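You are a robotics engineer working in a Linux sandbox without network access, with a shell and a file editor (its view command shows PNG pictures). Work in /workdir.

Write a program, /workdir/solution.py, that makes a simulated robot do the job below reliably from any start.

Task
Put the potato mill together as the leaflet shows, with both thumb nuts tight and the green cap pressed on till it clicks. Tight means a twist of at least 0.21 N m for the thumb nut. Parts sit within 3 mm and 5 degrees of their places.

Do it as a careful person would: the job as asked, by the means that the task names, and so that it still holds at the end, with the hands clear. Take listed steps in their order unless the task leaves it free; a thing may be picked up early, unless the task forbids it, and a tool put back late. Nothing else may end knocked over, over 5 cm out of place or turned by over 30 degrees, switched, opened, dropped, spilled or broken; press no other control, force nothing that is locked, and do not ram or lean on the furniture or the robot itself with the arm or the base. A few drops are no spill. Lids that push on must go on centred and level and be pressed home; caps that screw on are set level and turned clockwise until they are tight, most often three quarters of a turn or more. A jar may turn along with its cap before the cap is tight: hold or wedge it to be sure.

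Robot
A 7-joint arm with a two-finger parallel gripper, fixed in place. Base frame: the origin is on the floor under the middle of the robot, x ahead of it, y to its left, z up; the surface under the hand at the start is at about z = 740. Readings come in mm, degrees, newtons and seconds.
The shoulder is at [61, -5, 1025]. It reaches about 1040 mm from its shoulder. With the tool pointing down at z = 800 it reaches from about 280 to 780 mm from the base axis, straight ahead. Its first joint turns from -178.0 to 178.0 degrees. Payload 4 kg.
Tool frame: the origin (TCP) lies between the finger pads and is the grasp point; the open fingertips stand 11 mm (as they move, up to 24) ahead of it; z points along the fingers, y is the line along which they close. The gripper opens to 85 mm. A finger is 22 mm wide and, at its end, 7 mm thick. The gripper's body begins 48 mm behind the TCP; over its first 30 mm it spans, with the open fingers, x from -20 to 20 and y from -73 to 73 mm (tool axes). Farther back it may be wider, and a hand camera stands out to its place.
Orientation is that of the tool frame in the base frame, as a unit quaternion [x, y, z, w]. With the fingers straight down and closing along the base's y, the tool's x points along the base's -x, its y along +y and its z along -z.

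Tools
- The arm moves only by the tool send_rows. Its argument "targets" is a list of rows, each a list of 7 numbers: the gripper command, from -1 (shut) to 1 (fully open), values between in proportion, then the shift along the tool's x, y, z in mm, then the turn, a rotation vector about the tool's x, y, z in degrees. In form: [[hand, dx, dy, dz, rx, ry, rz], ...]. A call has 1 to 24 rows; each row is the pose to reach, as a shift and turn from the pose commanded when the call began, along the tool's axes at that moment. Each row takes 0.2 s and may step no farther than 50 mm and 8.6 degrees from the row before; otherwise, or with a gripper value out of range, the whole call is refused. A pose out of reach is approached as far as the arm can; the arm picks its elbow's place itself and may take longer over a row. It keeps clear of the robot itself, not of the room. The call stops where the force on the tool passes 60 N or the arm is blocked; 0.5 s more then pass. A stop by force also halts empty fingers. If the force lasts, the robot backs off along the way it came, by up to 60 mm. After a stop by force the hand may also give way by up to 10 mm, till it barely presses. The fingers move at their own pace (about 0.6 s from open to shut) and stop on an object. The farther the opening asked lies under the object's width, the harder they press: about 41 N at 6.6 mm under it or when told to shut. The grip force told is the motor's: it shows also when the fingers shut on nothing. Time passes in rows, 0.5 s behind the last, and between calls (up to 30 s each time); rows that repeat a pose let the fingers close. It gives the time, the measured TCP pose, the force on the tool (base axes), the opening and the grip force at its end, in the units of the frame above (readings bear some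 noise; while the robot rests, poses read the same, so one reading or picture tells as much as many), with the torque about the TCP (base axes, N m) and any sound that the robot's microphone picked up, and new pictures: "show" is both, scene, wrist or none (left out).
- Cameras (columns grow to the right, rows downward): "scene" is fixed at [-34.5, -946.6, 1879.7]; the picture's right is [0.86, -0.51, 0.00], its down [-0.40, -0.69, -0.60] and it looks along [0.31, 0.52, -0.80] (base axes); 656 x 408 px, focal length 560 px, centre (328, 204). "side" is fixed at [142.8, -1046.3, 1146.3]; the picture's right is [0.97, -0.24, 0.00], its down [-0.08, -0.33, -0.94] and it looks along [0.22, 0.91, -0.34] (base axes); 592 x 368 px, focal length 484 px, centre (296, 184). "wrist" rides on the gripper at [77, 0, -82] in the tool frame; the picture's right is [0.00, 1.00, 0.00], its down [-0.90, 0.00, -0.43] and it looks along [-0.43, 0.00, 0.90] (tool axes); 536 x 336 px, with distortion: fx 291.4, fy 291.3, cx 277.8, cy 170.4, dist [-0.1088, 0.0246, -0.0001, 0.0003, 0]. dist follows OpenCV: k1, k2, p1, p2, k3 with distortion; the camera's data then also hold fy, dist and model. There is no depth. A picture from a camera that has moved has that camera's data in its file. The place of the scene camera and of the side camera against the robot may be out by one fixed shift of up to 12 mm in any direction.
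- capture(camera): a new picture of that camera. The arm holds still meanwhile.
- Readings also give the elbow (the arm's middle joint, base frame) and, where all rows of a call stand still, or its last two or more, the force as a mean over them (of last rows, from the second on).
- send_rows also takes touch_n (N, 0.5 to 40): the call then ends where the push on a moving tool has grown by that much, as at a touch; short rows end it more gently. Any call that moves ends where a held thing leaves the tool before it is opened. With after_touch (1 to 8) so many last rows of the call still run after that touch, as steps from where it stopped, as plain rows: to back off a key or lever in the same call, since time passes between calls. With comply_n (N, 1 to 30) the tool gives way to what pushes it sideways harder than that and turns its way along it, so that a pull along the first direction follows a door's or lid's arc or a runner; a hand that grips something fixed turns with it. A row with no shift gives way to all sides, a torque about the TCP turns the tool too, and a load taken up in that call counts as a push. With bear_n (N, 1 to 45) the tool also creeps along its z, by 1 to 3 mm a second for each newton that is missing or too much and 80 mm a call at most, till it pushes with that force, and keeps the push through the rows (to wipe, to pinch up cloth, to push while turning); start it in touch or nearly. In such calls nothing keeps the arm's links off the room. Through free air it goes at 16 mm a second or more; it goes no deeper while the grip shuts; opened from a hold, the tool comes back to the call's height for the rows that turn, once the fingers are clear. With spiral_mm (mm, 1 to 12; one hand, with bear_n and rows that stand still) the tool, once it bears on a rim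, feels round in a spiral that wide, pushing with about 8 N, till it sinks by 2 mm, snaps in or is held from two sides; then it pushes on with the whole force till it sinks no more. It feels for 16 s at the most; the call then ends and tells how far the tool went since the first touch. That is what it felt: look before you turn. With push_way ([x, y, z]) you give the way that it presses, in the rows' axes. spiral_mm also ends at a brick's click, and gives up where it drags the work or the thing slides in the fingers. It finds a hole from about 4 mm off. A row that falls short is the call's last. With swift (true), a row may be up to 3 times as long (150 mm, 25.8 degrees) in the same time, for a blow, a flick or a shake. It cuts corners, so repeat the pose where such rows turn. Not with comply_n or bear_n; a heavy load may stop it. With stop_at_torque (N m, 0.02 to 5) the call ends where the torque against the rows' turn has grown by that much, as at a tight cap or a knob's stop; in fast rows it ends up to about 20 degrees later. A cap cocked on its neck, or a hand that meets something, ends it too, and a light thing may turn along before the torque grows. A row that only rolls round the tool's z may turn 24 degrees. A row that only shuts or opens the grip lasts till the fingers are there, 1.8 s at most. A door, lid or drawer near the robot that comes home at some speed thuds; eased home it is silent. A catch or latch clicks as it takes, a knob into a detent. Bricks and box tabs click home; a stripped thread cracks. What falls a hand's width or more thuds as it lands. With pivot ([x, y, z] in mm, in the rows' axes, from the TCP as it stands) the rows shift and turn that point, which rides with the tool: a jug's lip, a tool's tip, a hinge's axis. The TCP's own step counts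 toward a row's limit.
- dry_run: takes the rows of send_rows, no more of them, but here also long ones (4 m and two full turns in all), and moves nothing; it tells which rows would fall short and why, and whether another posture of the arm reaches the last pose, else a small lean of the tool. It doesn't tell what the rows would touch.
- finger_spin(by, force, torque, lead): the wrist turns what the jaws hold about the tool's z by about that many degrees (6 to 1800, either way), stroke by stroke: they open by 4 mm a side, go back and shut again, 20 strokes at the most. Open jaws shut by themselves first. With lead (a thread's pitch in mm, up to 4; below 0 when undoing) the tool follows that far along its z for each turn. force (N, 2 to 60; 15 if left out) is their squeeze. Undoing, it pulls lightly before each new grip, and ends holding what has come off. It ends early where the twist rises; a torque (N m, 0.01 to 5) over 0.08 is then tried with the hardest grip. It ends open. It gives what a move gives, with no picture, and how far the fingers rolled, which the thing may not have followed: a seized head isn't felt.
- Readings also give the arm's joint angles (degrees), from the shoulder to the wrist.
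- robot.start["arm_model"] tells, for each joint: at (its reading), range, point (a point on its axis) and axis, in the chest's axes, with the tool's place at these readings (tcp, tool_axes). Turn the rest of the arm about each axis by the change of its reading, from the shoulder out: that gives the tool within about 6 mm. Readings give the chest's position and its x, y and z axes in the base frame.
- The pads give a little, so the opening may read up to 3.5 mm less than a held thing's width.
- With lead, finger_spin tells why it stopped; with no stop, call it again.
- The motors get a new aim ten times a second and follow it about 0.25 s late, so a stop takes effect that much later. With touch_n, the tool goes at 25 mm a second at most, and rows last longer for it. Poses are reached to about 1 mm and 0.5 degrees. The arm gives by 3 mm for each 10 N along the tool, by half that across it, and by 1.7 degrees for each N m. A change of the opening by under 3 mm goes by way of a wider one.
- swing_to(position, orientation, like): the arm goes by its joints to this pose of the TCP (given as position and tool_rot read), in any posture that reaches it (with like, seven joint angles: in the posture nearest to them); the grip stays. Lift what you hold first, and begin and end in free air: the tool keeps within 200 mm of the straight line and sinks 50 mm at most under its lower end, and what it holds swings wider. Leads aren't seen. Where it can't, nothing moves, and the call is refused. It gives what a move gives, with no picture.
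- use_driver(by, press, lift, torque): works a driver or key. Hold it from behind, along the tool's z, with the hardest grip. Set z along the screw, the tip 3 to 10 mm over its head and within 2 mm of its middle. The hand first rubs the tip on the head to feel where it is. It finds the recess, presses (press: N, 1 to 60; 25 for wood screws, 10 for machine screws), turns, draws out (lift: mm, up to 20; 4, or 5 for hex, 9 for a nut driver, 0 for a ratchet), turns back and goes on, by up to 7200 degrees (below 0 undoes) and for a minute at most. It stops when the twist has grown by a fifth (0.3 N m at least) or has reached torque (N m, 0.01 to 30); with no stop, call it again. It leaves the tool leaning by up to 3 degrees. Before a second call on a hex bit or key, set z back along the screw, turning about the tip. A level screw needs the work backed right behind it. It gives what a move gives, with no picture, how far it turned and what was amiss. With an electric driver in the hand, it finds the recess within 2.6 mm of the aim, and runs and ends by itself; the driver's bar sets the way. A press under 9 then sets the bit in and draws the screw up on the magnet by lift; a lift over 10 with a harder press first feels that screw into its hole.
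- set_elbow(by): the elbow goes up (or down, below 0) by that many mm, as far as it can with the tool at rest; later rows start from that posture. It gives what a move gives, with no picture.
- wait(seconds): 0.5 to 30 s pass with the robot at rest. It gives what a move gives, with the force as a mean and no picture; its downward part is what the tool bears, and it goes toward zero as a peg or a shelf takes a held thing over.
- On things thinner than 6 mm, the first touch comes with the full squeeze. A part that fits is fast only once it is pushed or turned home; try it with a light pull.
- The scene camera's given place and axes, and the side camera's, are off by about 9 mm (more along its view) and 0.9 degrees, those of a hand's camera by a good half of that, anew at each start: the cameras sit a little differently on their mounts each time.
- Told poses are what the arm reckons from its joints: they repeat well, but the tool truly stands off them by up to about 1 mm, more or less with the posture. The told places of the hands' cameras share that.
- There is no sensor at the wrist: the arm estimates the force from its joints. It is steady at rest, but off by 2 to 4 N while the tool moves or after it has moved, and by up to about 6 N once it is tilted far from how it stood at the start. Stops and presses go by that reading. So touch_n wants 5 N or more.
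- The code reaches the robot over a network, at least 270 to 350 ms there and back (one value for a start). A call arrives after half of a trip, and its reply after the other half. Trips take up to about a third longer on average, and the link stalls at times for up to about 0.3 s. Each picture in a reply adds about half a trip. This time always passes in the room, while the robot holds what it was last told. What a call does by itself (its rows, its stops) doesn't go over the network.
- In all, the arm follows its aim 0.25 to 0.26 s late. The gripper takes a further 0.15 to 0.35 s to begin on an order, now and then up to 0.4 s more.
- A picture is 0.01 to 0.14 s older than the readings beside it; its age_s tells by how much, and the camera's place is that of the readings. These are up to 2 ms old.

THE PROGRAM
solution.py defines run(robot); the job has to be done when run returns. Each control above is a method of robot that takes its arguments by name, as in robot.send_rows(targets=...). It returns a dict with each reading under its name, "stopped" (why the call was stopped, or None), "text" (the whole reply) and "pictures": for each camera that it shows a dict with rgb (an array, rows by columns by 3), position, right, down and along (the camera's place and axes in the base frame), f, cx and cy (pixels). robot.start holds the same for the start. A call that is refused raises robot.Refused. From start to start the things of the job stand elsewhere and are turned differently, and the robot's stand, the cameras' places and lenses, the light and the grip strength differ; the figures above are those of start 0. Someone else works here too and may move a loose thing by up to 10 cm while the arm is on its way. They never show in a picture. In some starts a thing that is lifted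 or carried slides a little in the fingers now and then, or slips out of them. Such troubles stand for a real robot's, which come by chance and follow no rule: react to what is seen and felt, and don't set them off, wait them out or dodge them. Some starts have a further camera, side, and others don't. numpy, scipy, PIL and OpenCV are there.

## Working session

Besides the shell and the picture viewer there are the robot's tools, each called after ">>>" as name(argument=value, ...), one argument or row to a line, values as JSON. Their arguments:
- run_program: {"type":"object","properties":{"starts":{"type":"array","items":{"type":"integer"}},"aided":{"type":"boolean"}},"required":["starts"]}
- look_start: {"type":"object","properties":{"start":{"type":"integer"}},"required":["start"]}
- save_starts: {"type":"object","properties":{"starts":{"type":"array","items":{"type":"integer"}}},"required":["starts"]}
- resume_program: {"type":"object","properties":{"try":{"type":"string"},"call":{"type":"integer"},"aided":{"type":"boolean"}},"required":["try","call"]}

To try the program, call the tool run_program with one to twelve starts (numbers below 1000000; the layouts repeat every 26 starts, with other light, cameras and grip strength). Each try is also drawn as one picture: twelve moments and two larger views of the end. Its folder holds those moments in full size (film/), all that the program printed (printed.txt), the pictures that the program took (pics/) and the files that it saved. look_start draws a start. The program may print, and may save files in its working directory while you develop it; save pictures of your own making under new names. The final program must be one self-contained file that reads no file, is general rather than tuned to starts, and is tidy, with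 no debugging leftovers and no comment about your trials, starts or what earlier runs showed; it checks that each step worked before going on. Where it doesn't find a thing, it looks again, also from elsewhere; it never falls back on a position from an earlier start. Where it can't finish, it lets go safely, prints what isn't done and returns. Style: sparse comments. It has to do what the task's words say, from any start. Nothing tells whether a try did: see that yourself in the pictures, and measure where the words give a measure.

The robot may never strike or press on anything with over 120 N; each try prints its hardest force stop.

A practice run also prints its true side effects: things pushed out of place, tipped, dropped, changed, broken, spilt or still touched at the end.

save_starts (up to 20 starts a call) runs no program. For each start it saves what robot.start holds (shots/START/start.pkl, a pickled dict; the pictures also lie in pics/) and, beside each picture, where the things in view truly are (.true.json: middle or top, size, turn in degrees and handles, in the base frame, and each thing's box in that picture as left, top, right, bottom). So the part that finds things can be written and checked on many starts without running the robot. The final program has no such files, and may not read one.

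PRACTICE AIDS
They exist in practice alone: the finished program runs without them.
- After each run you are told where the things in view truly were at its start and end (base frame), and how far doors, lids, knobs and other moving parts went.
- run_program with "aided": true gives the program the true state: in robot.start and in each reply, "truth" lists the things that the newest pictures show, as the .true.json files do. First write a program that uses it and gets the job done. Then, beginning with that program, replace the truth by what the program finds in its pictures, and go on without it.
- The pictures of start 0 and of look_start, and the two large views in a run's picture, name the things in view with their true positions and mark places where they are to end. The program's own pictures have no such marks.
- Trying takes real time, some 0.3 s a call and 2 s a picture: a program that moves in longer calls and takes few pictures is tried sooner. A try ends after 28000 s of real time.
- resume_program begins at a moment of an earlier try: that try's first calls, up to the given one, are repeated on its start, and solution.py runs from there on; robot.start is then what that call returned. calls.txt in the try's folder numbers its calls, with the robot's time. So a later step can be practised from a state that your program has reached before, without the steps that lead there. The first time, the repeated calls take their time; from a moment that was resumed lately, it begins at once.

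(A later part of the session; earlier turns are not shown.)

```bash
cd /workdir && cat src/c_view.py src/d_plan.py
```

```text
# ---------------------------------------------------------------- pictures and model fitting

class View:
    """One picture. `told` is the camera's pose as read, `mount` the correction found for it."""

    def __init__(self, pic, mount=None):
        self.rgb = cv2.GaussianBlur(np.asarray(pic["rgb"], np.float32), (0, 0), .6)
        R = Rotation.from_matrix(np.c_[pic["right"], pic["down"], pic["along"]]).as_matrix()
        self.told = pose(pic["position"], R)
        self.T = self.told if mount is None else self.told @ mount
        self.f = np.array([pic["f"], pic.get("fy", pic["f"])])
        self.centre = np.array([pic["cx"], pic["cy"]])
        self.dist = np.array(pic.get("dist", np.zeros(5)))
        self.size = np.array(self.rgb.shape[1::-1])
        self.blockers = []

    def pixels(self, P, T=None):
        C = apply(inv(self.T if T is None else T), P)
        xy = np.clip(C[..., :2] / np.maximum(C[..., 2:], 1), -1.6, 1.6)
        x, y, (k1, k2, p1, p2) = xy[..., :1], xy[..., 1:], self.dist[:4]
        r = x * x + y * y
        xy = xy * (1 + k1 * r + k2 * r * r + 2 * (p1 * y + p2 * x)) + r * [p2, p1]
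        return xy * self.f + self.centre

    def inside(self, uv, margin=3):
        return ((uv > margin) & (uv < self.size - 1 - margin)).all(-1)

    def sample(self, image, uv):
        flat = uv.reshape(-1, 2).astype(np.float32)
        grid = np.resize(flat, (len(flat) // 1024 + 1, 1024, 2))
        out = cv2.remap(image, grid, None, cv2.INTER_LINEAR, borderMode=cv2.BORDER_REPLICATE)
        return out.reshape(-1, *image.shape[2:])[:len(flat)].reshape(*uv.shape[:-1], *image.shape[2:])

    def shows(self, P, others=()):
        ok = self.inside(self.pixels(P))
        for shape, T in [*self.blockers, *others]:
            if ok.any():
                ok[ok] = ~shape.hides(apply(inv(T), P[ok]), apply(inv(T), self.T[:3, 3]))
        return ok

    def outline(self, shape, T, others=(), spacing=2.5):
        """Visible edge points of a shape (in its own frame) and their normals in the picture."""
        eye = apply(inv(T), self.T[:3, 3])
        P, way = shape.edges(eye, spacing * norm(eye - shape.middle) / self.f[0])
        keep = self.shows(apply(T, P), others)
        P, way = P[keep], way[keep]
        d = self.pixels(apply(T, P + .1 * way)) - self.pixels(apply(T, P))
        return P, unit(d) @ [[0, 1], [-1, 0]]

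    def match(self, shape, T, reach, others=()):
        """For each edge point, the picture's edge within `reach` pixels of it and its weight."""
        P, n = self.outline(shape, T, others)
        uv = self.pixels(apply(T, P))
        s = np.arange(-np.ceil(reach) - 1, np.ceil(reach) + 1.1, .5)
        line = uv[:, None] + s[:, None] * n[:, None]
        side = (n @ [[0, 1], [-1, 0]])[:, None]
        rgb = sum(self.sample(self.rgb, line + k * side) for k in (-1, 0, 1)) / 3
        g = norm(rgb[:, 2:] - rgb[:, :-2], axis=2)
        lo, mid, hi = g[:, :-2], g[:, 1:-1], g[:, 2:]
        contrast = mid / np.sqrt(rgb[:, 2:-2].sum(2) + 30)
        strength = np.where((mid >= lo) & (mid > hi) & (contrast > .17), contrast / (contrast + .5), 0)
        i = np.arange(len(P)), (strength * np.exp(-(s[2:-2] / reach) ** 2)).argmax(1)
        off = s[2:-2][i[1]] + .25 * (hi[i] - lo[i]) / np.maximum(2 * mid[i] - lo[i] - hi[i], 1e-6)
        return P, n, uv + np.clip(off, -reach - 1, reach + 1)[:, None] * n, strength[i]

    def support(self, shape, T, others=(), tolerance=1.):
        """How many edge points show, and how many of them the picture bears out."""
        P, n, uv, w = self.match(shape, T, 2, others)
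        near = abs(((self.pixels(apply(T, P)) - uv) * n).sum(1)) < tolerance
        return np.array([len(P), (near & (w > 0)).sum()])


def descend(misfit, x, weight, leeway, scale):
    """Robust Gauss-Newton steps; each x stays near 0 as far as its leeway says."""
    for _ in range(2):
        r = misfit(x)
        J = np.stack([(misfit(x + d) - r) / .01 for d in .01 * np.eye(len(x))], 1)
        for _ in range(2):
            w = weight / (1 + (r / scale) ** 2)
            step = -np.linalg.solve(J.T * w @ J + np.diag(leeway ** -2.), J.T @ (w * r) + x / leeway ** 2)
            x, r = x + step, r + J @ step
    return x


def fit(shape, T, views, leeway, reaches=(3, 2, 1.5, 1.2), others=(), frame=np.eye(3)):
    """Moves T onto the edges. `leeway` is that of each shift and turn in `frame` (0: fixed)."""
    leeway = np.array(leeway, float)
    axes = np.kron(np.eye(2), frame)[:, leeway > 0]
    x = np.zeros(axes.shape[1])
    for reach in reaches:
        seen = [(v, *v.match(shape, nudged(T, axes @ x), reach, others)) for v in views]

        def misfit(x):
            M = nudged(T, axes @ x)
            return np.hstack([((v.pixels(apply(M, P)) - uv) * n).sum(1) for v, P, n, uv, _ in seen])

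        x = descend(misfit, x, np.hstack([s[4] for s in seen]), leeway[leeway > 0], .4 * reach)
    return nudged(T, axes @ x)


def calibrate(views, things, mount, reaches):
    """Adjusts the hand camera's mount and the things' places together, so that all views agree."""
    def posed(i, x):
        dx, dy, yaw = x[6 + 3 * i:9 + 3 * i]
        return nudged(things[i].T, np.array([dx, dy, 0, 0, 0, yaw]))

    x = np.zeros(6 + 3 * len(things))
    leeway = np.array([4, 4, 4, .7, .7, .7] + [8, 8, 4] * len(things))
    for reach in reaches:
        seen = [(v, i, *v.match(t.shape, posed(i, x), reach)) for v in views for i, t in enumerate(things)
                if v.inside(v.pixels(t.middle()), -60)]

        def misfit(x):
            M, T = mount @ nudged(np.eye(4), x[:6]), [posed(i, x) for i in range(len(things))]
            return np.hstack([((v.pixels(apply(T[i], P), v.told @ M) - uv) * n).sum(1) for v, i, P, n, uv, _ in seen])

        x = descend(misfit, x, np.hstack([s[-1] for s in seen]), leeway, .4 * reach)
        for v in views:
            v.T = v.told @ mount @ nudged(np.eye(4), x[:6])
    for i, t in enumerate(things):
        t.T = posed(i, x)
    return mount @ nudged(np.eye(4), x[:6])


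# ---------------------------------------------------------------- reach and clearance

SHOULDER = np.array([60, 0, 1025.])
UPPER_ARM, FOREARM, WRIST = 420.8, 314.3, 309.5
MAST = np.array([-55, 167, 0.])
TRUNK = np.vstack([rod(50, 740, 1100).skin(12) + SHOULDER * X, rod(36, 740, 1500).skin(12) + MAST])
APPROACH = 60


def forward(q):
    """Elbow, wrist and tool pose at joint angles q."""
    R = rz(q[0]) @ ry(q[1])
    elbow = SHOULDER + UPPER_ARM * R[:, 2]
    R = R @ rz(-q[2]) @ ry(q[3])
    wrist = elbow + FOREARM * R[:, 2]
    R = R @ rz(-q[4]) @ ry(q[5]) @ rz(180 - q[6])
    return elbow, wrist, pose(wrist + WRIST * R[:, 2], R)


def mast_gap(elbow, wrist):
    s = np.linspace(0, 1, 12)[:, None]
    P = np.vstack([SHOULDER + s * (elbow - SHOULDER), elbow + s * (wrist - elbow)])
    return norm((P - MAST)[:, :2], axis=1).min()


def posture(T):
    """Elbow-up joint angles for a tool pose, the elbow swung aside only for the mast; None if out of reach."""
    W = T[:3, 3] - WRIST * T[:3, 2] - SHOULDER
    if not 255 < norm(W) < 727:
        return None
    ahead = bearing(W)
    for j1 in np.arange(min(ahead, 95), min(ahead, 95) - 31, -5):
        a, b, c = rz(-j1) @ W
        k = (UPPER_ARM ** 2 + a * a + b * b + c * c - FOREARM ** 2) / (2 * UPPER_ARM * np.hypot(a, c))
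        if k > .999:
            return None
        j2 = 90 - np.degrees(np.arctan2(c, a) + np.arccos(k))
        elbow = SHOULDER + UPPER_ARM * (rz(j1) @ ry(j2))[:, 2]
        if mast_gap(elbow, SHOULDER + W) < 100:
            continue
        f = ry(-j2) @ [a, b, c] - UPPER_ARM * Z
        j3, j4 = -bearing(f), angle(f, Z)
        M = (rz(j1) @ ry(j2) @ rz(-j3) @ ry(j4)).T @ T[:3, :3] @ rz(180)
        sign = 1 if M[0, 2] > 0 else -1
        q = np.array([j1, j2, j3, j4, -bearing(sign * M[:2, 2]), sign * angle(M[:, 2], Z),
                      -bearing(sign * M[2, :2] * [-1, 1])])
        return q if abs(q[2]) < 85 and abs(q[5]) < 112 and abs(q[6]) < 135 else None


def strain(T):
    """How awkward a tool pose is for the arm."""
    q = posture(T)
    if q is None:
        return np.inf
    return (abs(q[6]) / 90) ** 3 + (q[4] / 50) ** 2 + np.clip(28 - q[5], 0, 30) / 5 + max(0, 28 - q[3]) / 5


def hand_gap(T, width, cloud, sweep=0):
    """The least distance of the hand from the table and the cloud; all but the pads count as 4 mm thicker."""
    spans = hand_spans(width)
    spans[:, 0, 2] -= sweep
    extra = np.r_[0, np.full(len(spans) - 1, 4)]
    up = T[2, :3]
    table = (np.minimum(spans[:, 0] * up, spans[:, 1] * up)[:, ::2].sum(1) - spans[:, 1, 1] * abs(up[1])
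             + T[2, 3] - TABLE - extra).min()
    P = apply(inv(T), cloud)
    P[:, 1] = abs(P[:, 1])
    P = P[(P[:, 1] < 110) & (abs(P[:, 0] - 20) < 120) & (P[:, 2] < 55), None]
    d = np.maximum(spans[:, 0] - P, P - spans[:, 1])
    gaps = norm(np.maximum(d, 0), axis=2) + np.minimum(d.max(2), 0) - extra
    return (gaps.min(initial=30) if table > .8 else -1) if len(P) else (30 if table > .8 else -1)


def backed(T, by):
    return T @ pose(-by * Z)


def between(A, B, s):
    return pose(A[:3, 3] + s * (B[:3, 3] - A[:3, 3]), A[:3, :3] @ turn(s * turn_of(A[:3, :3].T @ B[:3, :3])))


def steps(A, B, shift, spin):
    n = int(max(norm(B[:3, 3] - A[:3, 3]) / shift, norm(turn_of(A[:3, :3].T @ B[:3, :3])) / spin)) + 1
    return [between(A, B, (i + 1) / n) for i in range(n)]


class Room:
    """What the hand has to keep clear of while it handles `thing`."""

    def __init__(self, things, thing=None):
        self.cloud = np.vstack([TRUNK] + [t.cloud() for t in things if t is not thing])
        self.sides = ConvexHull(np.vstack([self.cloud] + [t.cloud() for t in [thing] if t])[:, :2]).equations

    def near(self, p):
        return self.cloud[norm(self.cloud - p, axis=1) < 420]

    def overhang(self, T):
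        """How far the hand stands out over the area that the things show to be free of walls."""
        P = apply(T, [(103, 0, -95), (-64, 0, -95), (0, 74, -70), (0, -74, -70), (50, 0, -350), (-50, 0, -350),
                      (0, 50, -350), (0, -50, -350)])
        return max(0, (P[:, :2] @ self.sides[:, :2].T + self.sides[:, 2]).max())

    def gap(self, T, width, load=None):
        """`load` is a carried thing, posed in the tool's frame."""
        gap = hand_gap(T, width, self.cloud)
        if load:
            box = Box(load.shape.middle, np.ptp(load.shape.cloud, axis=0))
            gap = min(gap, box.gap(apply(inv(T @ load.T), self.cloud)).min())
        return gap

    def line_gap(self, A, B, width, load):
        path = steps(A, B, 20, 8)
        return min(self.gap(T, width, load) for T in path) if all(posture(T) is not None for T in path) else -99

    def aloft(self, T, width, load, height):
        """A pose over T, drawn in towards the robot if need be, with hand and load above `height`."""
        low = apply(T @ load.T, load.shape.cloud)[:, 2].min() if load else T[2, 3] - 30
        if low > height:
            return T
        inward, best = unit((SHOULDER - T[:3, 3]) * [1, 1, 0]), (-np.inf, T)
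        for pull in (0, 25, -25, 50, -50, 80, 120, 160, 210):
            up = shifted(T, (height - low) * Z + pull * inward)
            gap = self.line_gap(T, up, width, load)
            best = max(best, (min(gap, 12) - abs(pull) / 60, up), key=lambda b: b[0])
            if gap > 12:
                break
        return best[1]


def cheapest(options, limit, penalty):
    """The best of (cost, value) options once penalty(value) is added, if under the limit."""
    best = None
    for cost, value in sorted(options, key=lambda o: o[0]):
        if cost >= limit:
            break
        cost += penalty(value)
        if cost < limit:
            limit, best = cost, (cost, value)
    return best


def plan_transfer(thing, goals, rise, room, slide=0, shunned=()):
    """The best grip, and the part's poses before and after, to bring it down from `rise` over one of the goals.

    The part may be let go up to `slide` above its goal. Returns None if no grip serves for both ends.
    """
    kind, best, limit = thing.kind, None, 60
    at_start, at_goal = room.near(thing.T[:3, 3]), room.near(goals[0][:3, 3])

    def crowding(T, gap):
        return np.inf if gap < 2 else 2 * max(0, 7 - gap) + 4 * max(0, 1 - gap / 20) + max(0, room.overhang(T) - 50) / 8

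    def pick_penalty(start):
        T = start @ grip.T
        if any(norm(T - S) < 3 and norm((T - S)[:3, :3]) < .1 for S in shunned):
            return np.inf
        if posture(backed(T, APPROACH)) is None or posture(shifted(T, 35 * Z)) is None:
            return np.inf
        return crowding(T, hand_gap(T, grip.open, at_start, APPROACH))

    def release_height(goal):
        for up in np.arange(0, slide + 1, 8):
            gap = min(hand_gap(shifted(goal @ grip.T, h * Z), grip.open, at_goal, 20) for h in (up, up + 25))
            if gap > (2 if up + 8 > slide else 6):
                return up, gap
        return 0, -1

    def place_penalty(goal):
        up, gap = release_height(goal)
        return up / 16 + crowding(goal @ grip.T, gap) + strain(shifted(goal @ grip.T, rise * Z))

    for grip in sorted(kind.grips, key=lambda g: g.cost):
        if grip.cost >= limit:
            break
        if hand_gap(grip.T + pose(1000 * Z) - np.eye(4), grip.open, kind.shape.cloud + 1000 * Z, APPROACH) < 1:
            continue
        starts = [thing.T @ F @ S for F in kind.flips for S in kind.turns]
        starts = [(strain(S @ grip.T), S) for S in starts if (S @ grip.T)[2, 2] < -.55]
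        pick = cheapest(starts, limit - grip.cost, pick_penalty)
        place = pick and cheapest([(strain(G @ grip.T), G) for G in goals], limit - grip.cost - pick[0], place_penalty)
        if place:
            limit = grip.cost + pick[0] + place[0]
            best = grip, pick[1], place[1], release_height(place[1])[0], limit
    return best
```

```bash
cd /workdir && cat src/e_arm.py src/g_job.py
```

```text
# ---------------------------------------------------------------- moving the arm

class Failed(Exception):
    pass


class Arm:
    def __init__(self, robot):
        self.robot, self.hand, self.mount, self.bias = robot, 1., np.eye(4), np.zeros(3)
        self.loaded = False
        self.note(robot.start)

    def note(self, reply):
        """Takes in a reply's readings and returns why the call was stopped, if it was."""
        self.reply, self.q, self.width = reply, np.array(reply["joint angles"]), reply["gripper_width"]
        self.T = pose(reply["position"] + self.bias, Rotation.from_quat(reply["tool_rot"]).as_matrix())
        if self.loaded and (self.width < 1 or "left the tool" in (reply["stopped"] or "")):
            self.loaded = False
            raise Failed("it slipped out of the fingers")
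        return reply["stopped"]

    def rows(self, path):
        return [[self.hand, *map(float, M[:3, 3]), *map(float, turn_of(M[:3, :3]))] for M in inv(self.T) @ path]

    def send(self, path, **options):
        return self.note(self.robot.send_rows(targets=self.rows(path), show="none", **options))

    def move(self, T, step=35, spin=7.5, **options):
        """Goes straight to T, easing in at the end."""
        while True:
            path = steps(self.T, T, step, spin)
            if len(path) > 23:
                stopped = self.send(path[:23], **options)
                if stopped:
                    return stopped
            else:
                return self.send(path[:-1] + [between(([self.T] + path)[-2], T, .7), T], **options)

    def set_fingers(self, width):
        self.hand, self.loaded = float(np.clip(width / 42.5 - 1, -1, 1)), False
        self.send([self.T])

    def swing(self, T):
        q = posture(T)
        if q is None:
            raise Failed("a pose is out of reach")
        try:
            stopped = self.note(self.robot.swing_to(position=T[:3, 3].tolist(), like=q.tolist(),
                                                    orientation=Rotation.from_matrix(T[:3, :3]).as_quat().tolist()))
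        except self.robot.Refused:
            start = self.q
            stopped = any(self.move(forward(start + s * (q - start))[2]) for s in (.25, .5, .75)) or self.move(T)
        if stopped and norm(self.T[:3, 3] - T[:3, 3]) > 10:
            raise Failed(f"the arm was stopped: {stopped}")

    def travel(self, T, room, load=None):
        """Goes to T over the top of things, or straight if it is near and the way is clear."""
        if len(steps(self.T, T, 35, 7.5)) > 4 or room.line_gap(self.T, T, self.width, load) < 8:
            for height in TABLE + np.array([205, 250, 295]):
                up, over = (room.aloft(P, self.width, load, height) for P in (self.T, T))
                a, b = posture(up), posture(over)
                if a is not None and b is not None and all(
                        room.gap(forward(q)[2], self.width, load) > 20 for q in np.linspace(a, b, 25)[1:-1]):
                    break
            if up is not self.T:
                self.move(up)
            self.swing(over)
        stopped = self.move(T)
        if stopped and norm(self.T[:3, 3] - T[:3, 3]) > 10:
            raise Failed(f"the arm was stopped: {stopped}")

    def look(self):
        view = View(self.robot.capture(camera="wrist")["pictures"]["wrist"], self.mount)
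        offset = (view.told @ inv(CAMERA))[:3, 3] - self.T[:3, 3]
        self.bias, self.T = self.bias + offset, shifted(self.T, offset)
        view.blockers = [(fingers(self.width), self.T)]
        return view

    def viewpoint(self, target, eye, twist=0, room=None):
        """A tool pose that aims the camera at the target from about `eye`, the last joint near `twist`."""
        options = []
        for pull in (0, 50, 100, 160, 230, -50, -100):
            at = eye - pull * unit((eye - SHOULDER) * [1, 1, 0])
            for roll in range(0, 360, 15):
                T = pose(at, align(Z, target - at) @ rz(roll)) @ inv(CAMERA)
                cost = strain(T) + abs(pull) / 12
                if cost < np.inf:
                    options.append((cost + abs(posture(T)[6] - twist) / 15, T))
        best = cheapest(options, 99, lambda T: 0 if room is None or room.gap(T, self.width) > 20 else np.inf)


# ---------------------------------------------------------------- the job

class Step:
    """A part's seat on the base. It goes on over `mate` and may be let go `slide` above the seat."""

    def __init__(self, kind, x, z, mate=BASE, slide=0):
        self.kind, self.seat, self.mate, self.slide = kind, pose([x, 0, z]), mate, slide


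STEPS = [Step(BLACK, POST, 18, slide=48), Step(BLACK, -POST, 18, slide=48), Step(BOWL, 0, 18), Step(HOPPER, 0, 78),
         Step(SIEVE, 0, 81), Step(SPINDLE, 0, 83, SIEVE), Step(CREAM, POST, 86), Step(CREAM, -POST, 86),
         Step(COLLAR, 0, 109, SPINDLE), Step(BRIDGE, 0, 138), Step(NUT, POST, 150), Step(NUT, -POST, 150),
         Step(CRANK, 0, 152, SPINDLE), Step(CAP, 0, 166, SPINDLE)]


def share(counts):
    return counts[1] / (counts[0] + 5)


class Job:
    def __init__(self, robot):
        self.arm, self.things = Arm(robot), []

    def one(self, kind):
        return next(t for t in self.things if t.kind is kind)

    def around(self, thing):
        return [(t.shape, t.T) for t in self.things
                if t is not thing and norm(t.middle() - thing.middle()) < t.shape.radius + thing.shape.radius + 90]

    def refit(self, thing, views, leeway, reaches=(6, 4, 2.5, 1.5, 1.2), frame=np.eye(3), offsets=()):
        """Fits a thing to the views, also from poses `offsets` away; returns the share of its edges that show."""
        others, found = self.around(thing), []
        for x in [np.zeros(6), *offsets]:
            T = nudged(thing.T, np.kron(np.eye(2), frame) @ x)
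            T = fit(thing.shape, T, views, leeway, reaches, others, frame)
            found.append((share(sum(v.support(thing.shape, T, others) for v in views)), T))
            if found[0][0] > .75:
                break
        support, thing.T = max(found, key=lambda f: f[0])
        return support

    def goals(self, step):
        seat = self.one(BASE).T @ step.seat
        if step.mate is not BASE:
            mate = self.one(step.mate).T
            seat[:2, 3] = apply(mate, (seat[2, 3] - mate[2, 3]) * Z)[:2]
            if step.kind is CRANK:
                seat[:3, :3] = rz(bearing(mate[:3, 0]))
        return [seat @ S for S in (HALVES if step.kind is CRANK else step.kind.turns)]

    def entry(self, step):
        """The height at which a part first meets what it goes on."""
        if step.kind in (BOWL, SIEVE):
            return TABLE + step.seat[2, 3] + 8
        mate = self.one(SPINDLE if step.kind is BRIDGE else step.mate)
        return mate.T[2, 3] + mate.kind.height

    def hover(self, step):
        """How far over its seat a part is held for a look."""
        return max(self.entry(step), TABLE + BASE.height - 30 * (step.mate is SIEVE)) + 22 - TABLE - step.seat[2, 3]

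    def plan(self, step):
        plans = [(plan_transfer(t, self.goals(step), self.hover(step), Room(self.things, t), step.slide), t)
                 for t in self.things if t.kind is step.kind and not t.placed]
        plans = [(p, t) for p, t in plans if p]
        if not plans:
            raise Failed("no grip was found for it")
        return min(plans, key=lambda p: p[0][-1])

    def pick(self, thing, grip):
        arm, room = self.arm, Room(self.things)
        arm.set_fingers(grip.open)
        arm.travel(backed(thing.T @ grip.T, APPROACH), room)
        before = thing.T
        upright = abs(thing.T[2, 2]) > .99
        turning = 0 if thing.kind.turns is ROUND and upright else 4
        support = self.refit(thing, [arm.look()], [4, 4, 0, 0, 0, turning])
        log('pick', thing.kind.name, 'lean', grip.lean, 'support', support, 'moved', (thing.T - before)[:3, 3], error(self, thing))
        if support < .4:
            raise Failed("it is not where it was")
        T = thing.T @ grip.T
        arm.move(backed(T, 28), 16)
        if arm.move(T, 4, touch_n=9):
            arm.move(backed(T, APPROACH), 16)
            raise Failed("the fingers met something")
        log('at grasp', (inv(T) @ arm.T)[:3, 3], turn_of((inv(T) @ arm.T)[:3, :3]))
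        arm.set_fingers(0)
        held = inv(arm.T) @ thing.T
        held[1, 3] -= apply(held, grip.at)[1]
        log('width', arm.width, grip.width)
        if not -5 < arm.width - grip.width < 4:
            arm.set_fingers(grip.open)
            arm.move(backed(T, APPROACH), 16)
            raise Failed("the grip missed it")
        arm.loaded = True
        arm.move(shifted(arm.T, 35 * Z), 9)
        return held

    def in_hand(self, thing, held, view):
        """Where the part sits in the fingers now."""
        thing.T = self.arm.T @ held
        turning = 0 if thing.kind.turns is ROUND else 1.5
        offsets = [np.array([x, 0, z, 0, a, 0]) for x, z, a in
                   ((0, 3, 0), (0, 7, 0), (3, 0, 0), (-3, 0, 0), (0, 0, 5), (0, 0, -5))]
        support = self.refit(thing, [view], [2, .7, 2, 1, 3, 1], frame=self.arm.T[:3, :3], offsets=offsets)
        d = inv(self.arm.T) @ thing.T
        log('in hand', support, 'shift', (d - held)[:3, 3], 'turn', turn_of(d[:3, :3] @ held[:3, :3].T), error(self, thing))
        if support < .35:
            raise Failed("it is not in the fingers")
        return d

    def aim(self, step, thing, held, goal, views):
        """Takes a picture and returns the part's pose in the hand and its goal, both made exact."""
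        views.append(self.arm.look())
        held = self.in_hand(thing, held, views[-1])
        mate = self.one(step.mate)
        before = mate.T
        views[-1].blockers.append((thing.shape, thing.T))
        leeway = {BASE: [2, 2, .7, .15, .15, 1], SIEVE: [2, 2, .7, 0, 0, 0], SPINDLE: [2, 2, .7, 1, 1, 4]}[step.mate]
        support = self.refit(mate, views, leeway)
        log('mate', support, (mate.T - before)[:3, 3], turn_of(mate.T[:3, :3] @ before[:3, :3].T), error(self, mate))
        return held, min(self.goals(step), key=lambda G: norm(G - goal))

    def put(self, step, thing, grip, held, goal, release):
        arm, room = self.arm, Room(self.things, thing)
        aside = -22 * unit((goal @ inv(held))[:3, 0] * [1, 1, 0]) * (thing.shape.radius < 40)
        over = shifted(goal @ inv(held), self.hover(step) * Z)
        arm.travel(shifted(over, aside) if posture(shifted(over, aside)) is not None else over, room,
                   Thing(thing.kind, held))
        views = []
        held, goal = self.aim(step, thing, held, goal, views)
        rise = self.entry(step) - goal[2, 3]
        if rise + 30 < self.hover(step):
            arm.move(shifted(goal @ inv(held), self.hover(step) * Z), 12)
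        for attempt in range(3):
            arm.move(shifted(goal @ inv(held), (rise + 12) * Z), 12)
            held, goal = self.aim(step, thing, held, goal, views)
            T = goal @ inv(held)
            arm.move(shifted(T, (rise + 4) * Z), 4)
            log('before entry', (arm.T - shifted(T, (rise + 4) * Z))[:3, 3])
            stopped = arm.move(shifted(T, max(rise - 7, release) * Z), 1.6, touch_n=10)
            if not stopped and rise - 7 > release:
                stopped = arm.move(shifted(T, (release + 6) * Z), 5, touch_n=18) or arm.move(shifted(T, release * Z), 2, touch_n=12)
            left = arm.T[2, 3] - T[2, 3] - release
            log('down', stopped, 'left', left, 'rise', rise, (arm.T - T)[:2, 3])
            if left < 2.5 or step.kind in (NUT, CAP):
                break
            arm.move(shifted(arm.T, (rise + 12 - left - release) * Z), 6)
        else:
            raise Failed("it does not go on")
        if step.kind is CAP:
            arm.send([arm.T] * 8, bear_n=30)
        if step.kind is NUT:
            self.screw(thing, grip)
        thing.T, thing.placed = goal, True
        arm.set_fingers(grip.open)
        arm.move(backed(arm.T, APPROACH), 12)
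        support = self.refit(thing, [arm.look()], [1, 1, 3, 1, 1, 2 * (thing.kind.turns is not ROUND)])
        log('placed', support, (thing.T - goal)[:3, 3], error(self, thing))

    def screw(self, thing, grip):
        arm = self.arm
        arm.look()
        for _ in range(3):
            arm.note(arm.robot.finger_spin(by=1800, force=15, torque=.35, lead=1.25))
            arm.look()

    def assemble(self):
        for step in STEPS:
            log('=====', step.kind.name)
            for attempt in range(3):
                (grip, start, goal, release, cost), thing = self.plan(step)
                thing.T = start
                try:
                    held = self.pick(thing, grip)
                    self.put(step, thing, grip, held, goal, release)
                    break
                except Failed as why:
                    log('TROUBLE', why)
                    if self.arm.loaded:
                        raise
                    relocate(self, thing)
            else:
                raise Failed("gave up")
```

```bash
cd /workdir && for f in hook world run_aided data lib show mont s2 plantest; do echo "#### $f"; cat dev/$f.py; done; ls runs
```

```text
#### hook


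# ---- development hooks
import pickle, time, os
_log=open('log.txt','a',buffering=1)
def log(*a):
    print(*[np.round(x,2).tolist() if isinstance(x,(np.ndarray,float)) else x for x in a],file=_log)
class Spy:
    def __init__(s,r):
        s.r=r; s.start=r.start; s.Refused=r.Refused; s.n=0; s.truth=list(r.start.get('truth',[])); s.last=r.start; s.shots=0; s.t0=time.time()
    def __getattr__(s,name):
        def call(**k):
            s.n+=1
            try: o=getattr(s.r,name)(**k)
            except s.Refused as e:
                log(f'  #{s.n} {name} REFUSED',str(e)[:200]); raise
            if 'truth' in o and o.get('pictures'): s.truth=o['truth']
            if name=='capture':
                p=o['pictures'][k['camera']]
                pickle.dump(dict(pic=p,o={a:b for a,b in s.last.items() if a not in('pictures','truth','text')},truth=o.get('truth')),open(f'p{s.n:04d}.pkl','wb'))
                log(f'  #{s.n} capture',k['camera'])
            elif name!='dry_run':
                s.last=o
                extra=[l for l in o['text'].split('\n') if not l.startswith(('time_s','position','tool_rot','force','wrist_t','gripper_','joint a','elbow','chest','mean f','joints allow','stopped in'))]
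                kk={a:b for a,b in k.items() if a not in('targets','show','position','orientation','like')}
                if 'targets' in k: kk['n']=len(k['targets']); kk['to']=np.round(k['targets'][-1],1).tolist()
                log(f'  #{s.n} {name}',kk,'t',round(o['time_s'],1),'p',np.round(o['position'],1).tolist(),'F',np.round(o['force'],0).astype(int).tolist(),'w',o['gripper_width'],'q',np.round(o['joint angles']).astype(int).tolist(),o['stopped'] or '',' | '.join(extra)[:400])
            return o
        return call
#### world
KINDS={'mill base':BASE,'catch bowl':BOWL,'mill hopper':HOPPER,'sieve disc':SIEVE,'paddle spindle':SPINDLE,'brass collar':COLLAR,'black sleeve':BLACK,'cream sleeve':CREAM,'bridge bar':BRIDGE,'mill crank':CRANK,'thumb nut':NUT,'end cap':CAP,'leaflet':LEAFLET,'parts stand':STAND}
def from_truth(t):
    k=KINDS[t['name']]; c=np.array(t['centre'],float)
    if t['tilt']<20: return Thing(k,pose([c[0],c[1],t['foot_top_z'][0]],rz(t['yaw'])))
    R=rz(t["yaw"])@rx(t["tilt"])
    return Thing(k,pose(c-R@[0,0,k.height/2],R))
def things_of(ts):
    out=[]
    for t in ts:
        if t['name'] in KINDS:
            n=from_truth(t)
            if not any(o.kind is n.kind and norm(o.middle()-n.middle())<12 for o in out): out.append(n)
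    return out
#### run_aided
def error(job,thing):
    c=[t for t in job.arm.robot.truth if KINDS.get(t['name']) is thing.kind]
    if not c: return 'unseen'
    m=apply(thing.T,thing.kind.height/2*Z); t=min(c,key=lambda t:norm(m-t['centre']))
    return f"TRUE-est {np.round(t['centre']-m,1).tolist()} c {t['centre']} yaw {t['yaw']}/{bearing(thing.T[:3,0]):.1f} tilt {t['tilt']}/{angle(thing.T[:3,2],Z):.1f} foot {t['foot_top_z']}"
def survey(job):
    arm=job.arm; robot=arm.robot
    sc=robot.start['pictures']['scene']; aim=sc['position']+sc['along']*(TABLE-sc['position'][2])/sc['along'][2]
    arm.set_fingers(0)
    arm.swing(arm.viewpoint(aim,aim+470*Z)); views=[arm.look()]; seen=list(robot.truth)+robot.start['truth']
    C=np.array([t['centre'] for t in seen if t['name']=='mill base'][0]); C[2]=TABLE
    out=bearing(C-SHOULDER)
    for a,r,tw in ((45,320,0),(90,320,-90),(135,320,-90),(180,150,-100),(225,320,0),(270,320,90),(315,320,90),(0,100,100)):
        d=rz(out+a)@X*r
        T=arm.viewpoint(C+d,C+.6*d+430*Z,tw)
        if T is None: log('no view',a); continue
        arm.swing(T); views.append(arm.look()); seen+=robot.truth
    job.things=W=things_of(seen)
    flat=[t for t in W if t.kind is not LEAFLET and t.T[2,2]>.9]; P0=[t.T.copy() for t in flat]
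    arm.mount=calibrate(views,[job.one(BASE)],np.eye(4),(12,8,5,3,2))
    arm.mount=m=calibrate(views,flat,arm.mount,(3,2,1.5,1.2))
    e=np.array([t.T[:2,3]-p[:2,3] for t,p in zip(flat,P0)])
    log('mount',m[:3,3],turn_of(m[:3,:3]),e.mean(0),e.std(0)); np.save('mount.npy',m)
    for t in W:
        if t.T[2,2]<.9: log('lying',job.refit(t,views,[4,4,2,5,5,5]))
def run(robot):
    robot=Spy(robot); job=Job(robot)
    try:
        survey(job); job.assemble()
    except Failed as e: log('FAILED',e); print('failed',e)
    log('real',time.time()-robot.t0,'cpu',time.process_time())

def relocate(job,thing):
    arm=job.arm; arm.set_fingers(30); room=Room(job.things,thing)
    arm.move(room.aloft(arm.T,30,None,TABLE+250))
    arm.robot.capture(camera='scene'); seen=list(arm.robot.truth); arm.look(); seen+=arm.robot.truth
    c=[t for t in things_of(seen) if t.kind is thing.kind and all(norm(t.middle()-o.middle())>12 for o in job.things if o is not thing and o.kind is t.kind)]
    if not c: raise Failed('lost')
    thing.T=c[0].T; log('relocated',thing.middle(),thing.T[:3,2])
#### data
from lib import *
exec(open('/workdir/dev/world.py').read())
def load(f,mount=None):
    d=pickle.load(open(f,'rb')); v=View(d['pic'],mount if 'dist' in d['pic'] else None); v.raw=np.asarray(d['pic']['rgb'],np.float32); o=d['o']
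    v.tool=pose(o['position'],Rotation.from_quat(o['tool_rot']).as_matrix()); v.truth=d['truth']; v.width=o['gripper_width']; v.wrist='dist' in d['pic']
    if v.wrist: v.blockers=[(fingers(o['gripper_width']),v.tool)]
    return v
def survey_of(run,n=9):
    V=[load(f) for f in sorted(glob.glob(f'/workdir/runs/{run}/p*.pkl'))[:n+1]]
    W=things_of([t for v in V for t in v.truth or []])
    return [v for v in V if v.wrist][:n],W
#### lib
import glob,pickle,sys,json
sys.path.insert(0,'/workdir/dev')
from mont import mont
SRC=''.join(open(f).read() for f in sorted(glob.glob('/workdir/src/*.py')))
exec(compile(SRC,'src','exec'))
def overlay(v,items,P=None,h=None,out=440,others=(),dots=True):
    rgb=getattr(v,'raw',v.rgb)
    if P is None: s=out/v.size[0]; M=np.array([[s,0,.5*s-.5],[0,s,.5*s-.5]]); sz=(out,int(v.size[1]*s))
    else:
        u=v.pixels(np.array(P,float)); s=out/(2*h); M=np.array([[s,0,out/2-u[0]*s],[0,s,out/2-u[1]*s]]); sz=(out,out)
    g=200/np.percentile(rgb,90)
    im=cv2.warpAffine(np.clip(rgb[:,:,::-1]*g,0,255).astype(np.uint8),M,sz,flags=cv2.INTER_CUBIC)
    for sh,T in items:
        Q,n=v.outline(sh,T,others)
        for q in v.pixels(apply(T,Q))@M[:,:2].T+M[:,2]:
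            cv2.circle(im,(int(q[0]*8),int(q[1]*8)),6,(0,255,0),-1,cv2.LINE_AA,3)
    return im
#### show
import sys; sys.path.insert(0,'/workdir/dev')
from mont import mont
import pickle,cv2,numpy as np
run=sys.argv[1]; ims=[]
for n in sys.argv[4:]:
    a=np.asarray(pickle.load(open(f'/workdir/runs/{run}/p{int(n):04d}.pkl','rb'))['pic']['rgb'])
    ims.append(np.clip(a[:,:,::-1]*(220/np.percentile(a,95)),0,255).astype(np.uint8))
mont(ims,'/workdir/view/a.png',int(sys.argv[2]),float(sys.argv[3]),sys.argv[4:])
#### mont
import sys,cv2,numpy as np
def mont(files,out,cols=3,scale=1.0,labels=None):
    ims=[]
    for i,f in enumerate(files):
        im=cv2.imread(f) if isinstance(f,str) else f.copy()
        if scale!=1: im=cv2.resize(im,None,fx=scale,fy=scale,interpolation=cv2.INTER_CUBIC if scale>1 else cv2.INTER_AREA)
        l=labels[i] if labels else (f[-34:] if isinstance(f,str) else str(i))
        cv2.putText(im,l,(3,14),0,0.45,(0,255,255),1)
        ims.append(im)
    h=max(i.shape[0] for i in ims); w=max(i.shape[1] for i in ims)
    rows=(len(ims)+cols-1)//cols
    M=np.zeros((rows*h,cols*w,3),np.uint8)
    for i,im in enumerate(ims): M[i//cols*h:i//cols*h+im.shape[0],i%cols*w:i%cols*w+im.shape[1]]=im
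    cv2.imwrite(out,M)
if __name__=='__main__':
    mont(sys.argv[4:],sys.argv[1],int(sys.argv[2]),float(sys.argv[3]))
#### s2
import pickle,json,glob,numpy as np
def truth(s):
    T={}
    for f in glob.glob(f'shots/{s}/pics/*.true.json'):
        for t in json.load(open(f))['things']:
            T[(t['name'],tuple(t['centre']))]=t
    return list(T.values())
if __name__=='__main__':
  for s in range(26):
    T=truth(s)+truth(s+26)
    U={(t['name'],tuple(t['centre'])):t for t in T}
    odd=[(t['name'],t['tilt'],t['foot_top_z']) for t in U.values() if t['tilt'] or t['foot_top_z'][0]!=740]
    b=[t for t in T if t['name']=='mill base'][0]
    r={}
    for t in U.values():
        if t['name'] not in('leaflet','parts stand'): r[t['name']+str(t['centre'][0])]=np.hypot(t['centre'][0]-60,t['centre'][1])
    print(s,len(U),b['centre'][:2],b['yaw'],'r',int(min(r.values())),min(r,key=r.get),int(max(r.values())),max(r,key=r.get),odd, {t['name'] for t in T}-{x['name'] for x in truth(0)}-{'parts stand'})
#### plantest
import sys,time; sys.path.insert(0,'dev')
from lib import *
from s2 import truth
exec(open('dev/world.py').read())
STEPS=[(BLACK,1,14,170,48),(BLACK,-1,14,170,48),(BOWL,0,14,170,0),(HOPPER,0,74,110,0),(SIEVE,0,77,100,0),(SPINDLE,0,79,100,0),(CREAM,1,82,100,0),(CREAM,-1,82,100,0),(COLLAR,0,105,90,0),(BRIDGE,0,134,60,0),(NUT,1,146,50,0),(NUT,-1,146,50,0),(CRANK,0,148,50,0),(CAP,0,162,35,0)]
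for s in map(int,sys.argv[1:]):
    W=things_of(truth(s)+truth(s+26)); base=[t for t in W if t.kind is BASE][0]
    if not any(t.kind is LEAFLET for t in W):
        ahead=s in (0,2,4,7,11,12); d=X if ahead else Y
        m=max((t.cloud()@d).max() for t in W if abs((t.middle()-base.middle())@np.cross(Z,d))<240)
        p=base.T[:3,3]+(m+12+96-base.T[:3,3]@d)*d; W.append(Thing(LEAFLET,pose(p,rz(-90*ahead))))
    out=[];t0=time.time()
    for k,side,z,rise,slide in STEPS:
        c=[t for t in W if t.kind is k and not t.placed]
        if not c: out.append(k.name[:4]+'?'); continue
        t=c[0]; seat=base.T@pose([side*POST,0,z]); goals=[seat@S for S in (HALVES if k is CRANK else k.turns)]
        p=plan_transfer(t,goals,rise,Room(W,t),slide)
        out.append(f'{k.name[:4]}:'+(f'{p[0].lean:.0f}/{p[4]:.0f}'+(f'^{p[3]}' if p[3] else '') if p else 'NONE'))
        t.T=seat; t.placed=True
    print(s,*out,round(time.time()-t0),flush=True)
002_start1
004_start0
005_start0
006_start1
006_start10
006_start11
006_start2
007_start10
008_start0
008_start1
008_start10
008_start11
008_start2
008_start3
008_start4
008_start5
008_start6
008_start7
008_start8
008_start9
009_start0
009_start1
009_start6
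010_start0
010_start1
010_start6
```

```bash
cd /workdir && cat dev/meas2.py; cat shots/0/pics/*scene*.true.json | head -c 3000; ls shots/0 shots/0/pics
```

```text
from lib import *
import lib
d='runs/005_start0/'
V={f.split('/')[-1][:-4]:View(pickle.load(open(f,'rb'))['pictures']['wrist']) for f in sorted(glob.glob(d+'*.pkl'))}
X0=np.array([1.88,-0.01,6.12,0.02,0.23,0.37])
FING=Shape(Box([0,50,-20],[24,18,64]),Box([0,-50,-20],[24,18,64]),Box([0,62,-50],[40,30,50]),Box([0,-62,-50],[40,30,50]))
RC=np.array([[0,1,0],[-.9026,0,-.4303],[-.4303,0,.9026]]).T
for v in V.values():
    v.T=v.told@nudged(np.eye(4),X0); v.blockers=[(FING,v.T@inv(pose([75,0,-77],RC)))]
spread0=lib.spread
def alledges(solids,eye):
    lib.spread=lambda l,s,most=400:(np.arange(40 if most==70 else 14)+.5)/(40 if most==70 else 14)
    r=[s.edges(eye,.01) for s in solids]; lib.spread=spread0
    return r
class Fixed:
    def __init__(s,P,T,m): s.P,s.T,s.middle=P,T,m
    def edges(s,e,st): return s.P,s.T
def measure(fn,par,T,views,reaches=(5,3,2,1.5,1.2),fixed=(),free=(0,1,5),perview=True,maxd=330):
    keys=[k for k in par if k not in fixed]; x=np.array([par[k] for k in keys],float); x00=x.copy()
    views=[v for v in views if norm(v.T[:3,3]-T[:3,3])<maxd and v.inside(v.pixels(T[:3,3]+[0,0,10]),-60)]
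    def un(x): return type('p',(),{**par,**dict(zip(keys,x))})
    free=list(free); nk=len(keys); nv=len(views)
    x=np.r_[x,np.zeros(len(free)),np.zeros(3*nv)]
    def TT(x,i=None):
        d=np.zeros(6); d[free]=x[nk:nk+len(free)]
        if i is not None: d[:3]+=x[nk+len(free)+3*i:][:3]
        return nudged(T,d)
    for reach in reaches:
        sol=fn(un(x)); sh=Shape(*sol); obs=[]
        for i,v in enumerate(views):
            M=TT(x,i); eye=apply(inv(M),v.T[:3,3]); E=alledges(sol,eye)
            keep=np.hstack([~np.any([o.covers(P)&(o is not s) for o in sol],0) for s,(P,_) in zip(sol,E)])
            P=np.vstack([e[0] for e in E]); W=np.vstack([e[1] for e in E])
            keep&=~sh.hides(P,eye); keep&=v.shows(apply(M,P))
            if keep.sum()<5: continue
            Q,n,uv,w=v.match(Fixed(P[keep],W[keep],sh.middle),M,reach)
            obs.append((i,v,eye,keep,n,uv,w))
        cache={}
        def f(x):
            key=x[:nk].tobytes()
            if key not in cache:
                sol=fn(un(x)); cache[key]=[np.vstack([e[0] for e in alledges(sol,o[2])]) for o in obs]
            r=[]
            for (i,v,eye,keep,n,uv,w),P in zip(obs,cache[key]):
                if len(P)!=len(keep): r.append(w*0); continue
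                r.append(((v.pixels(apply(TT(x,i),P[keep]))-uv)*n).sum(1))
            return np.hstack(r)
        o0=np.r_[x00,np.zeros(len(x)-nk)]; x=o0+descend(lambda d:f(o0+d),x-o0,np.hstack([o[-1] for o in obs]),np.r_[np.full(nk+len(free),2.),np.full(3*nv,.3)],.4*reach)
    print(fn.__name__,nv,'views',{k:round(float(a),1) for k,a in zip(keys,x)},'pose',x[nk:nk+len(free)].round(1),'viewshift',x[nk+len(free):].reshape(-1,3).std(0).round(2))
    return Shape(*fn(un(x))),[TT(x,i) for i in range(nv)],views
Tp=lambda x,y,a,z=740: pose([x,y,z],rz(a))
def show(res,k=2,h=None):
    sh,Ts,views=res; out=[]
    sc=[len(v.outline(sh,T)[0]) for v,T in zip(views,Ts)]
    for i in np.argsort(sc)[::-1][:k]:
        c=apply(Ts[i],sh.middle); out.append(overlay(views[i],[(sh,Ts[i])],c,h or 1.1*sh.radius*291/norm(c-views[i].T[:3,3])))
    return out
def base(p): return [Box([0,0,p.t/2],[235,140,p.t]),Lathe([(p.ro,p.t),(p.ro,p.h),(p.ri,p.h),(p.ri,p.t)])]+[Lathe([(p.pr,p.t),(p.pr,p.cz),(p.tr,p.top),(0,p.top)],x) for x in (p.px,-p.px)]
def bridge(p): return [Box([48,0,p.t/2],[76,p.w,p.t]),Box([-48,0,p.t/2],[76,p.w,p.t]),tube(p.mr,p.mb,p.t,p.bv),tube(p.er,p.eb,p.t,p.bv,x=p.x),tube(p.er,p.eb,p.t,p.bv,x=-p.x)]
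def sleeve(p): return [tube(p.r,p.b,p.h,p.bv)]
def cap(p): return [Lathe([(0,0),(p.r,0),(p.r,p.h-p.c),(p.r-p.c,p.h),(0,p.h)])]
def sieve(p): return [Lathe([(0,0),(p.r,0),(p.r,p.t),(p.hr,p.t),(p.hr,p.h),(p.b+p.bv,p.h),(p.b,p.h-p.bv),(p.b,p.t),(0,p.t)])]
def nut(p): return [Lathe([(p.b,0),(p.br,0),(p.br,p.bh),(p.r,p.bh),(p.r,p.h),(p.b+p.bv,p.h),(p.b,p.h-p.bv),(p.b,0)])]
def bowl(p): return [Lathe([(0,0),(p.r0,0),(p.r1,p.z1),(p.r,p.h),(p.ri,p.h),(p.r1-3,p.z1),(p.rb,p.zb),(0,p.zb)])]
def hopper(p): return [Lathe([(p.a,0),(p.o,0),(p.o,p.zo),(p.r,p.h),(p.ri,p.h),(p.k,p.zk),(p.k,p.zl),(p.a,p.zl),(p.a,0)])]+[s for k in(1,-1) for s in (Box([k*69,0,(p.e0+p.e1)/2],[36,p.w,p.e1-p.e0]),tube(p.er,p.eb,p.e1-p.e0,1.2,k*p.x,p.e0))]
def spindle(p): return [Lathe([(0,0),(p.pr,0),(p.pr,p.h0),(p.hr,p.h0),(p.hr,p.h1),(p.sr,p.h1),(p.sr,p.s1),(0,p.s1)]),Box([0,0,(p.s1+p.q1)/2],[p.q,p.q,p.q1-p.s1]),Lathe([(p.tr,p.q1),(p.tr,p.top-1.5),(p.tt,p.top),(0,p.top)])]+[Box([k*(p.b0+p.b1)/2,k*p.by,p.bz],[p.b1-p.b0,p.bw,2],rx(k*p.ba)) for k in(1,-1)]
def crank(p): return [Box([0,0,p.hh/2],[p.hw,p.hw,p.hh]),Box([0,0,p.hh/2],[p.q,p.q,p.hh+.5]),Box([30,0,p.az],[40,p.aw,p.at]),Box([-28,0,p.az],[36,p.aw,p.at]),Lathe([(0,0),(p.cr,0),(p.cr,p.ch-2),(p.cr-2,p.ch),(0,p.ch)],p.cx),Lathe([(0,0),(p.k0,0),(p.k0,14),(p.k1,p.z1),(p.k2,p.z2),(p.k3,p.kh),(0,p.kh)],p.kx)]
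def stand(p): return [Box([0,0,p.t/2],[200,125,p.t])]
if __name__=='__main__':
    vs=list(V.values()); ims=[]
    ims+=show(measure(base,dict(t=14,ro=47,ri=44,h=21,pr=4,cz=160,tr=2.8,top=162,px=94),Tp(440,-166,-85),vs,maxd=400),1)
    measure(bridge,dict(t=12,w=18,mr=16,mb=6.5,bv=1,er=14,eb=4.5,x=94),Tp(279,-95,-89),vs)
    measure(sleeve,dict(r=10,b=4.5,h=60,bv=1),Tp(570,-433,0),vs,free=(0,1))
    measure(sleeve,dict(r=10,b=4.5,h=52,bv=1),Tp(555,-277,0),vs,free=(0,1))
    ims+=show(measure(nut,dict(r=14.8,b=4.2,h=15,bv=1,br=9,bh=4),Tp(339,-552,0),vs,free=(0,1)),1)
    ims+=show(measure(bowl,dict(r0=40,r1=55,z1=25,r=60,h=52,ri=57,rb=38,zb=4),Tp(285,186,0),vs,free=(0,1)),2)
    ims+=show(measure(hopper,dict(a=40,o=50,zo=8,r=69,h=52,ri=66,k=47,zk=10,zl=4,e0=0,e1=8,w=16,er=13,eb=4.5,x=94),Tp(505,189,-161),vs,reaches=(8,5,3,2,1.5)),3)
    ims+=show(measure(spindle,dict(pr=4,h0=14,hr=11,h1=24,sr=6,s1=68,q=9,q1=82,tr=3,tt=2.2,top=95,b0=13,b1=42,by=0,bz=11,bw=28,ba=-35),Tp(222,-105,73),vs,reaches=(8,5,3,2,1.5)),3)
    ims+=show(measure(crank,dict(hh=14,hw=22,q=10,az=6,aw=14,at=8,cr=11,ch=18,cx=-52,k0=8,k1=6,z1=22,k2=10,z2=40,k3=5,kh=50,kx=53),Tp(313,-484,-156),vs,reaches=(8,5,3,2,1.5)),2)
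    mont(ims,'view/a.png',4)
{"time_s": 0.0, "things": [{"name": "mill base", "centre": [440.0, -166.0, 821.0], "size": [235.0, 140.0, 162.0], "yaw": -85.0, "tilt": 0, "foot_top_z": [740.0, 902.0], "box": [298, 124, 395, 233]}, {"name": "catch bowl", "centre": [285.0, 186.0, 766.0], "size": [120.0, 120.0, 52.0], "yaw": -26.0, "tilt": 0, "foot_top_z": [740.0, 792.0], "box": [209, 101, 253, 139]}, {"name": "mill hopper", "centre": [505.0, 189.0, 766.0], "size": [214.0, 138.0, 52.0], "yaw": -161.0, "tilt": 0, "foot_top_z": [740.0, 792.0], "box": [275, 72, 327, 122]}, {"name": "sieve disc", "centre": [246.0, -359.0, 749.0], "size": [92.0, 92.0, 19.0], "yaw": 101.0, "tilt": 0, "foot_top_z": [740.0, 759.0], "box": [296, 264, 336, 299]}, {"name": "paddle spindle", "centre": [222.0, -105.0, 788.0], "size": [84.0, 24.0, 95.0], "yaw": 73.0, "tilt": 0, "foot_top_z": [740.0, 835.0], "box": [250, 185, 264, 222]}, {"name": "brass collar", "centre": [418.0, -561.0, 752.0], "size": [23.0, 22.0, 24.0], "yaw": -116.0, "tilt": 0, "foot_top_z": [740.0, 764.0], "box": [424, 307, 437, 322]}, {"name": "black sleeve", "centre": [570.0, -433.0, 770.0], "size": [20.0, 20.0, 60.0], "yaw": -127.0, "tilt": 0, "foot_top_z": [740.0, 800.0], "box": [445, 227, 458, 249]}, {"name": "cream sleeve", "centre": [572.0, -205.0, 766.0], "size": [20.0, 20.0, 52.0], "yaw": -85.0, "tilt": 0, "foot_top_z": [740.0, 792.0], "box": [392, 165, 402, 185]}, {"name": "black sleeve", "centre": [331.0, -244.0, 770.0], "size": [20.0, 20.0, 60.0], "yaw": -90.0, "tilt": 0, "foot_top_z": [740.0, 800.0], "box": [319, 213, 327, 234]}, {"name": "cream sleeve", "centre": [555.0, -277.0, 766.0], "size": [20.0, 20.0, 52.0], "yaw": 80.0, "tilt": 0, "foot_top_z": [740.0, 792.0], "box": [403, 187, 413, 206]}, {"name": "bridge bar", "centre":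 [279.0, -95.0, 746.0], "size": [216.0, 32.0, 12.0], "yaw": -89.0, "tilt": 0, "foot_top_z": [740.0, 752.0], "box": [254, 167, 300, 228]}, {"name": "mill crank", "centre": [313.0, -484.0, 765.0], "size": [126.0, 22.0, 50.0], "yaw": -156.0, "tilt": 0, "foot_top_z": [740.0, 790.0], "box": [352, 287, 388, 333]}, {"name": "thumb nut", "centre": [339.0, -552.0, 747.0], "size": [30.0, 30.0, 15.0], "yaw": -86.0, "tilt": 0, "foot_top_z": [740.0, 755.0], "box": [391, 321, 405, 336]}, {"name": "thumb nut", "centre": [588.0, -518.0, 747.0], "size": [30.0, 30.0, 15.0], "yaw": 164.0, "tilt": 0, "foot_top_z": [740.0, 755.0], "box": [472, 260, 486, 273]}, {"name": "end cap", "centre": [375.0, -381.0, 749.0], "size": [20.0, 20.0, 18.0], "yaw": 49.0, "tilt": 0, "foot_top_z": [740.0, 758.0], "box": [365, 257, 373, 268]}, {"name": "leaflet", "centre": [709.0, -142.0, 873.0], "size": [420.0, 193.0, 265.0], "yaw": -88.0, "tilt": 0, "foot_top_z": [740.0, 1005.0], "box": [353, 18, 520, 214]}]}shots/0:
pics
start.pkl

shots/0/pics:
000_scene.json
000_scene.png
000_scene.true.json
000_side.json
000_side.png
000_side.true.json
000_wrist.json
000_wrist.png
000_wrist.true.json
```

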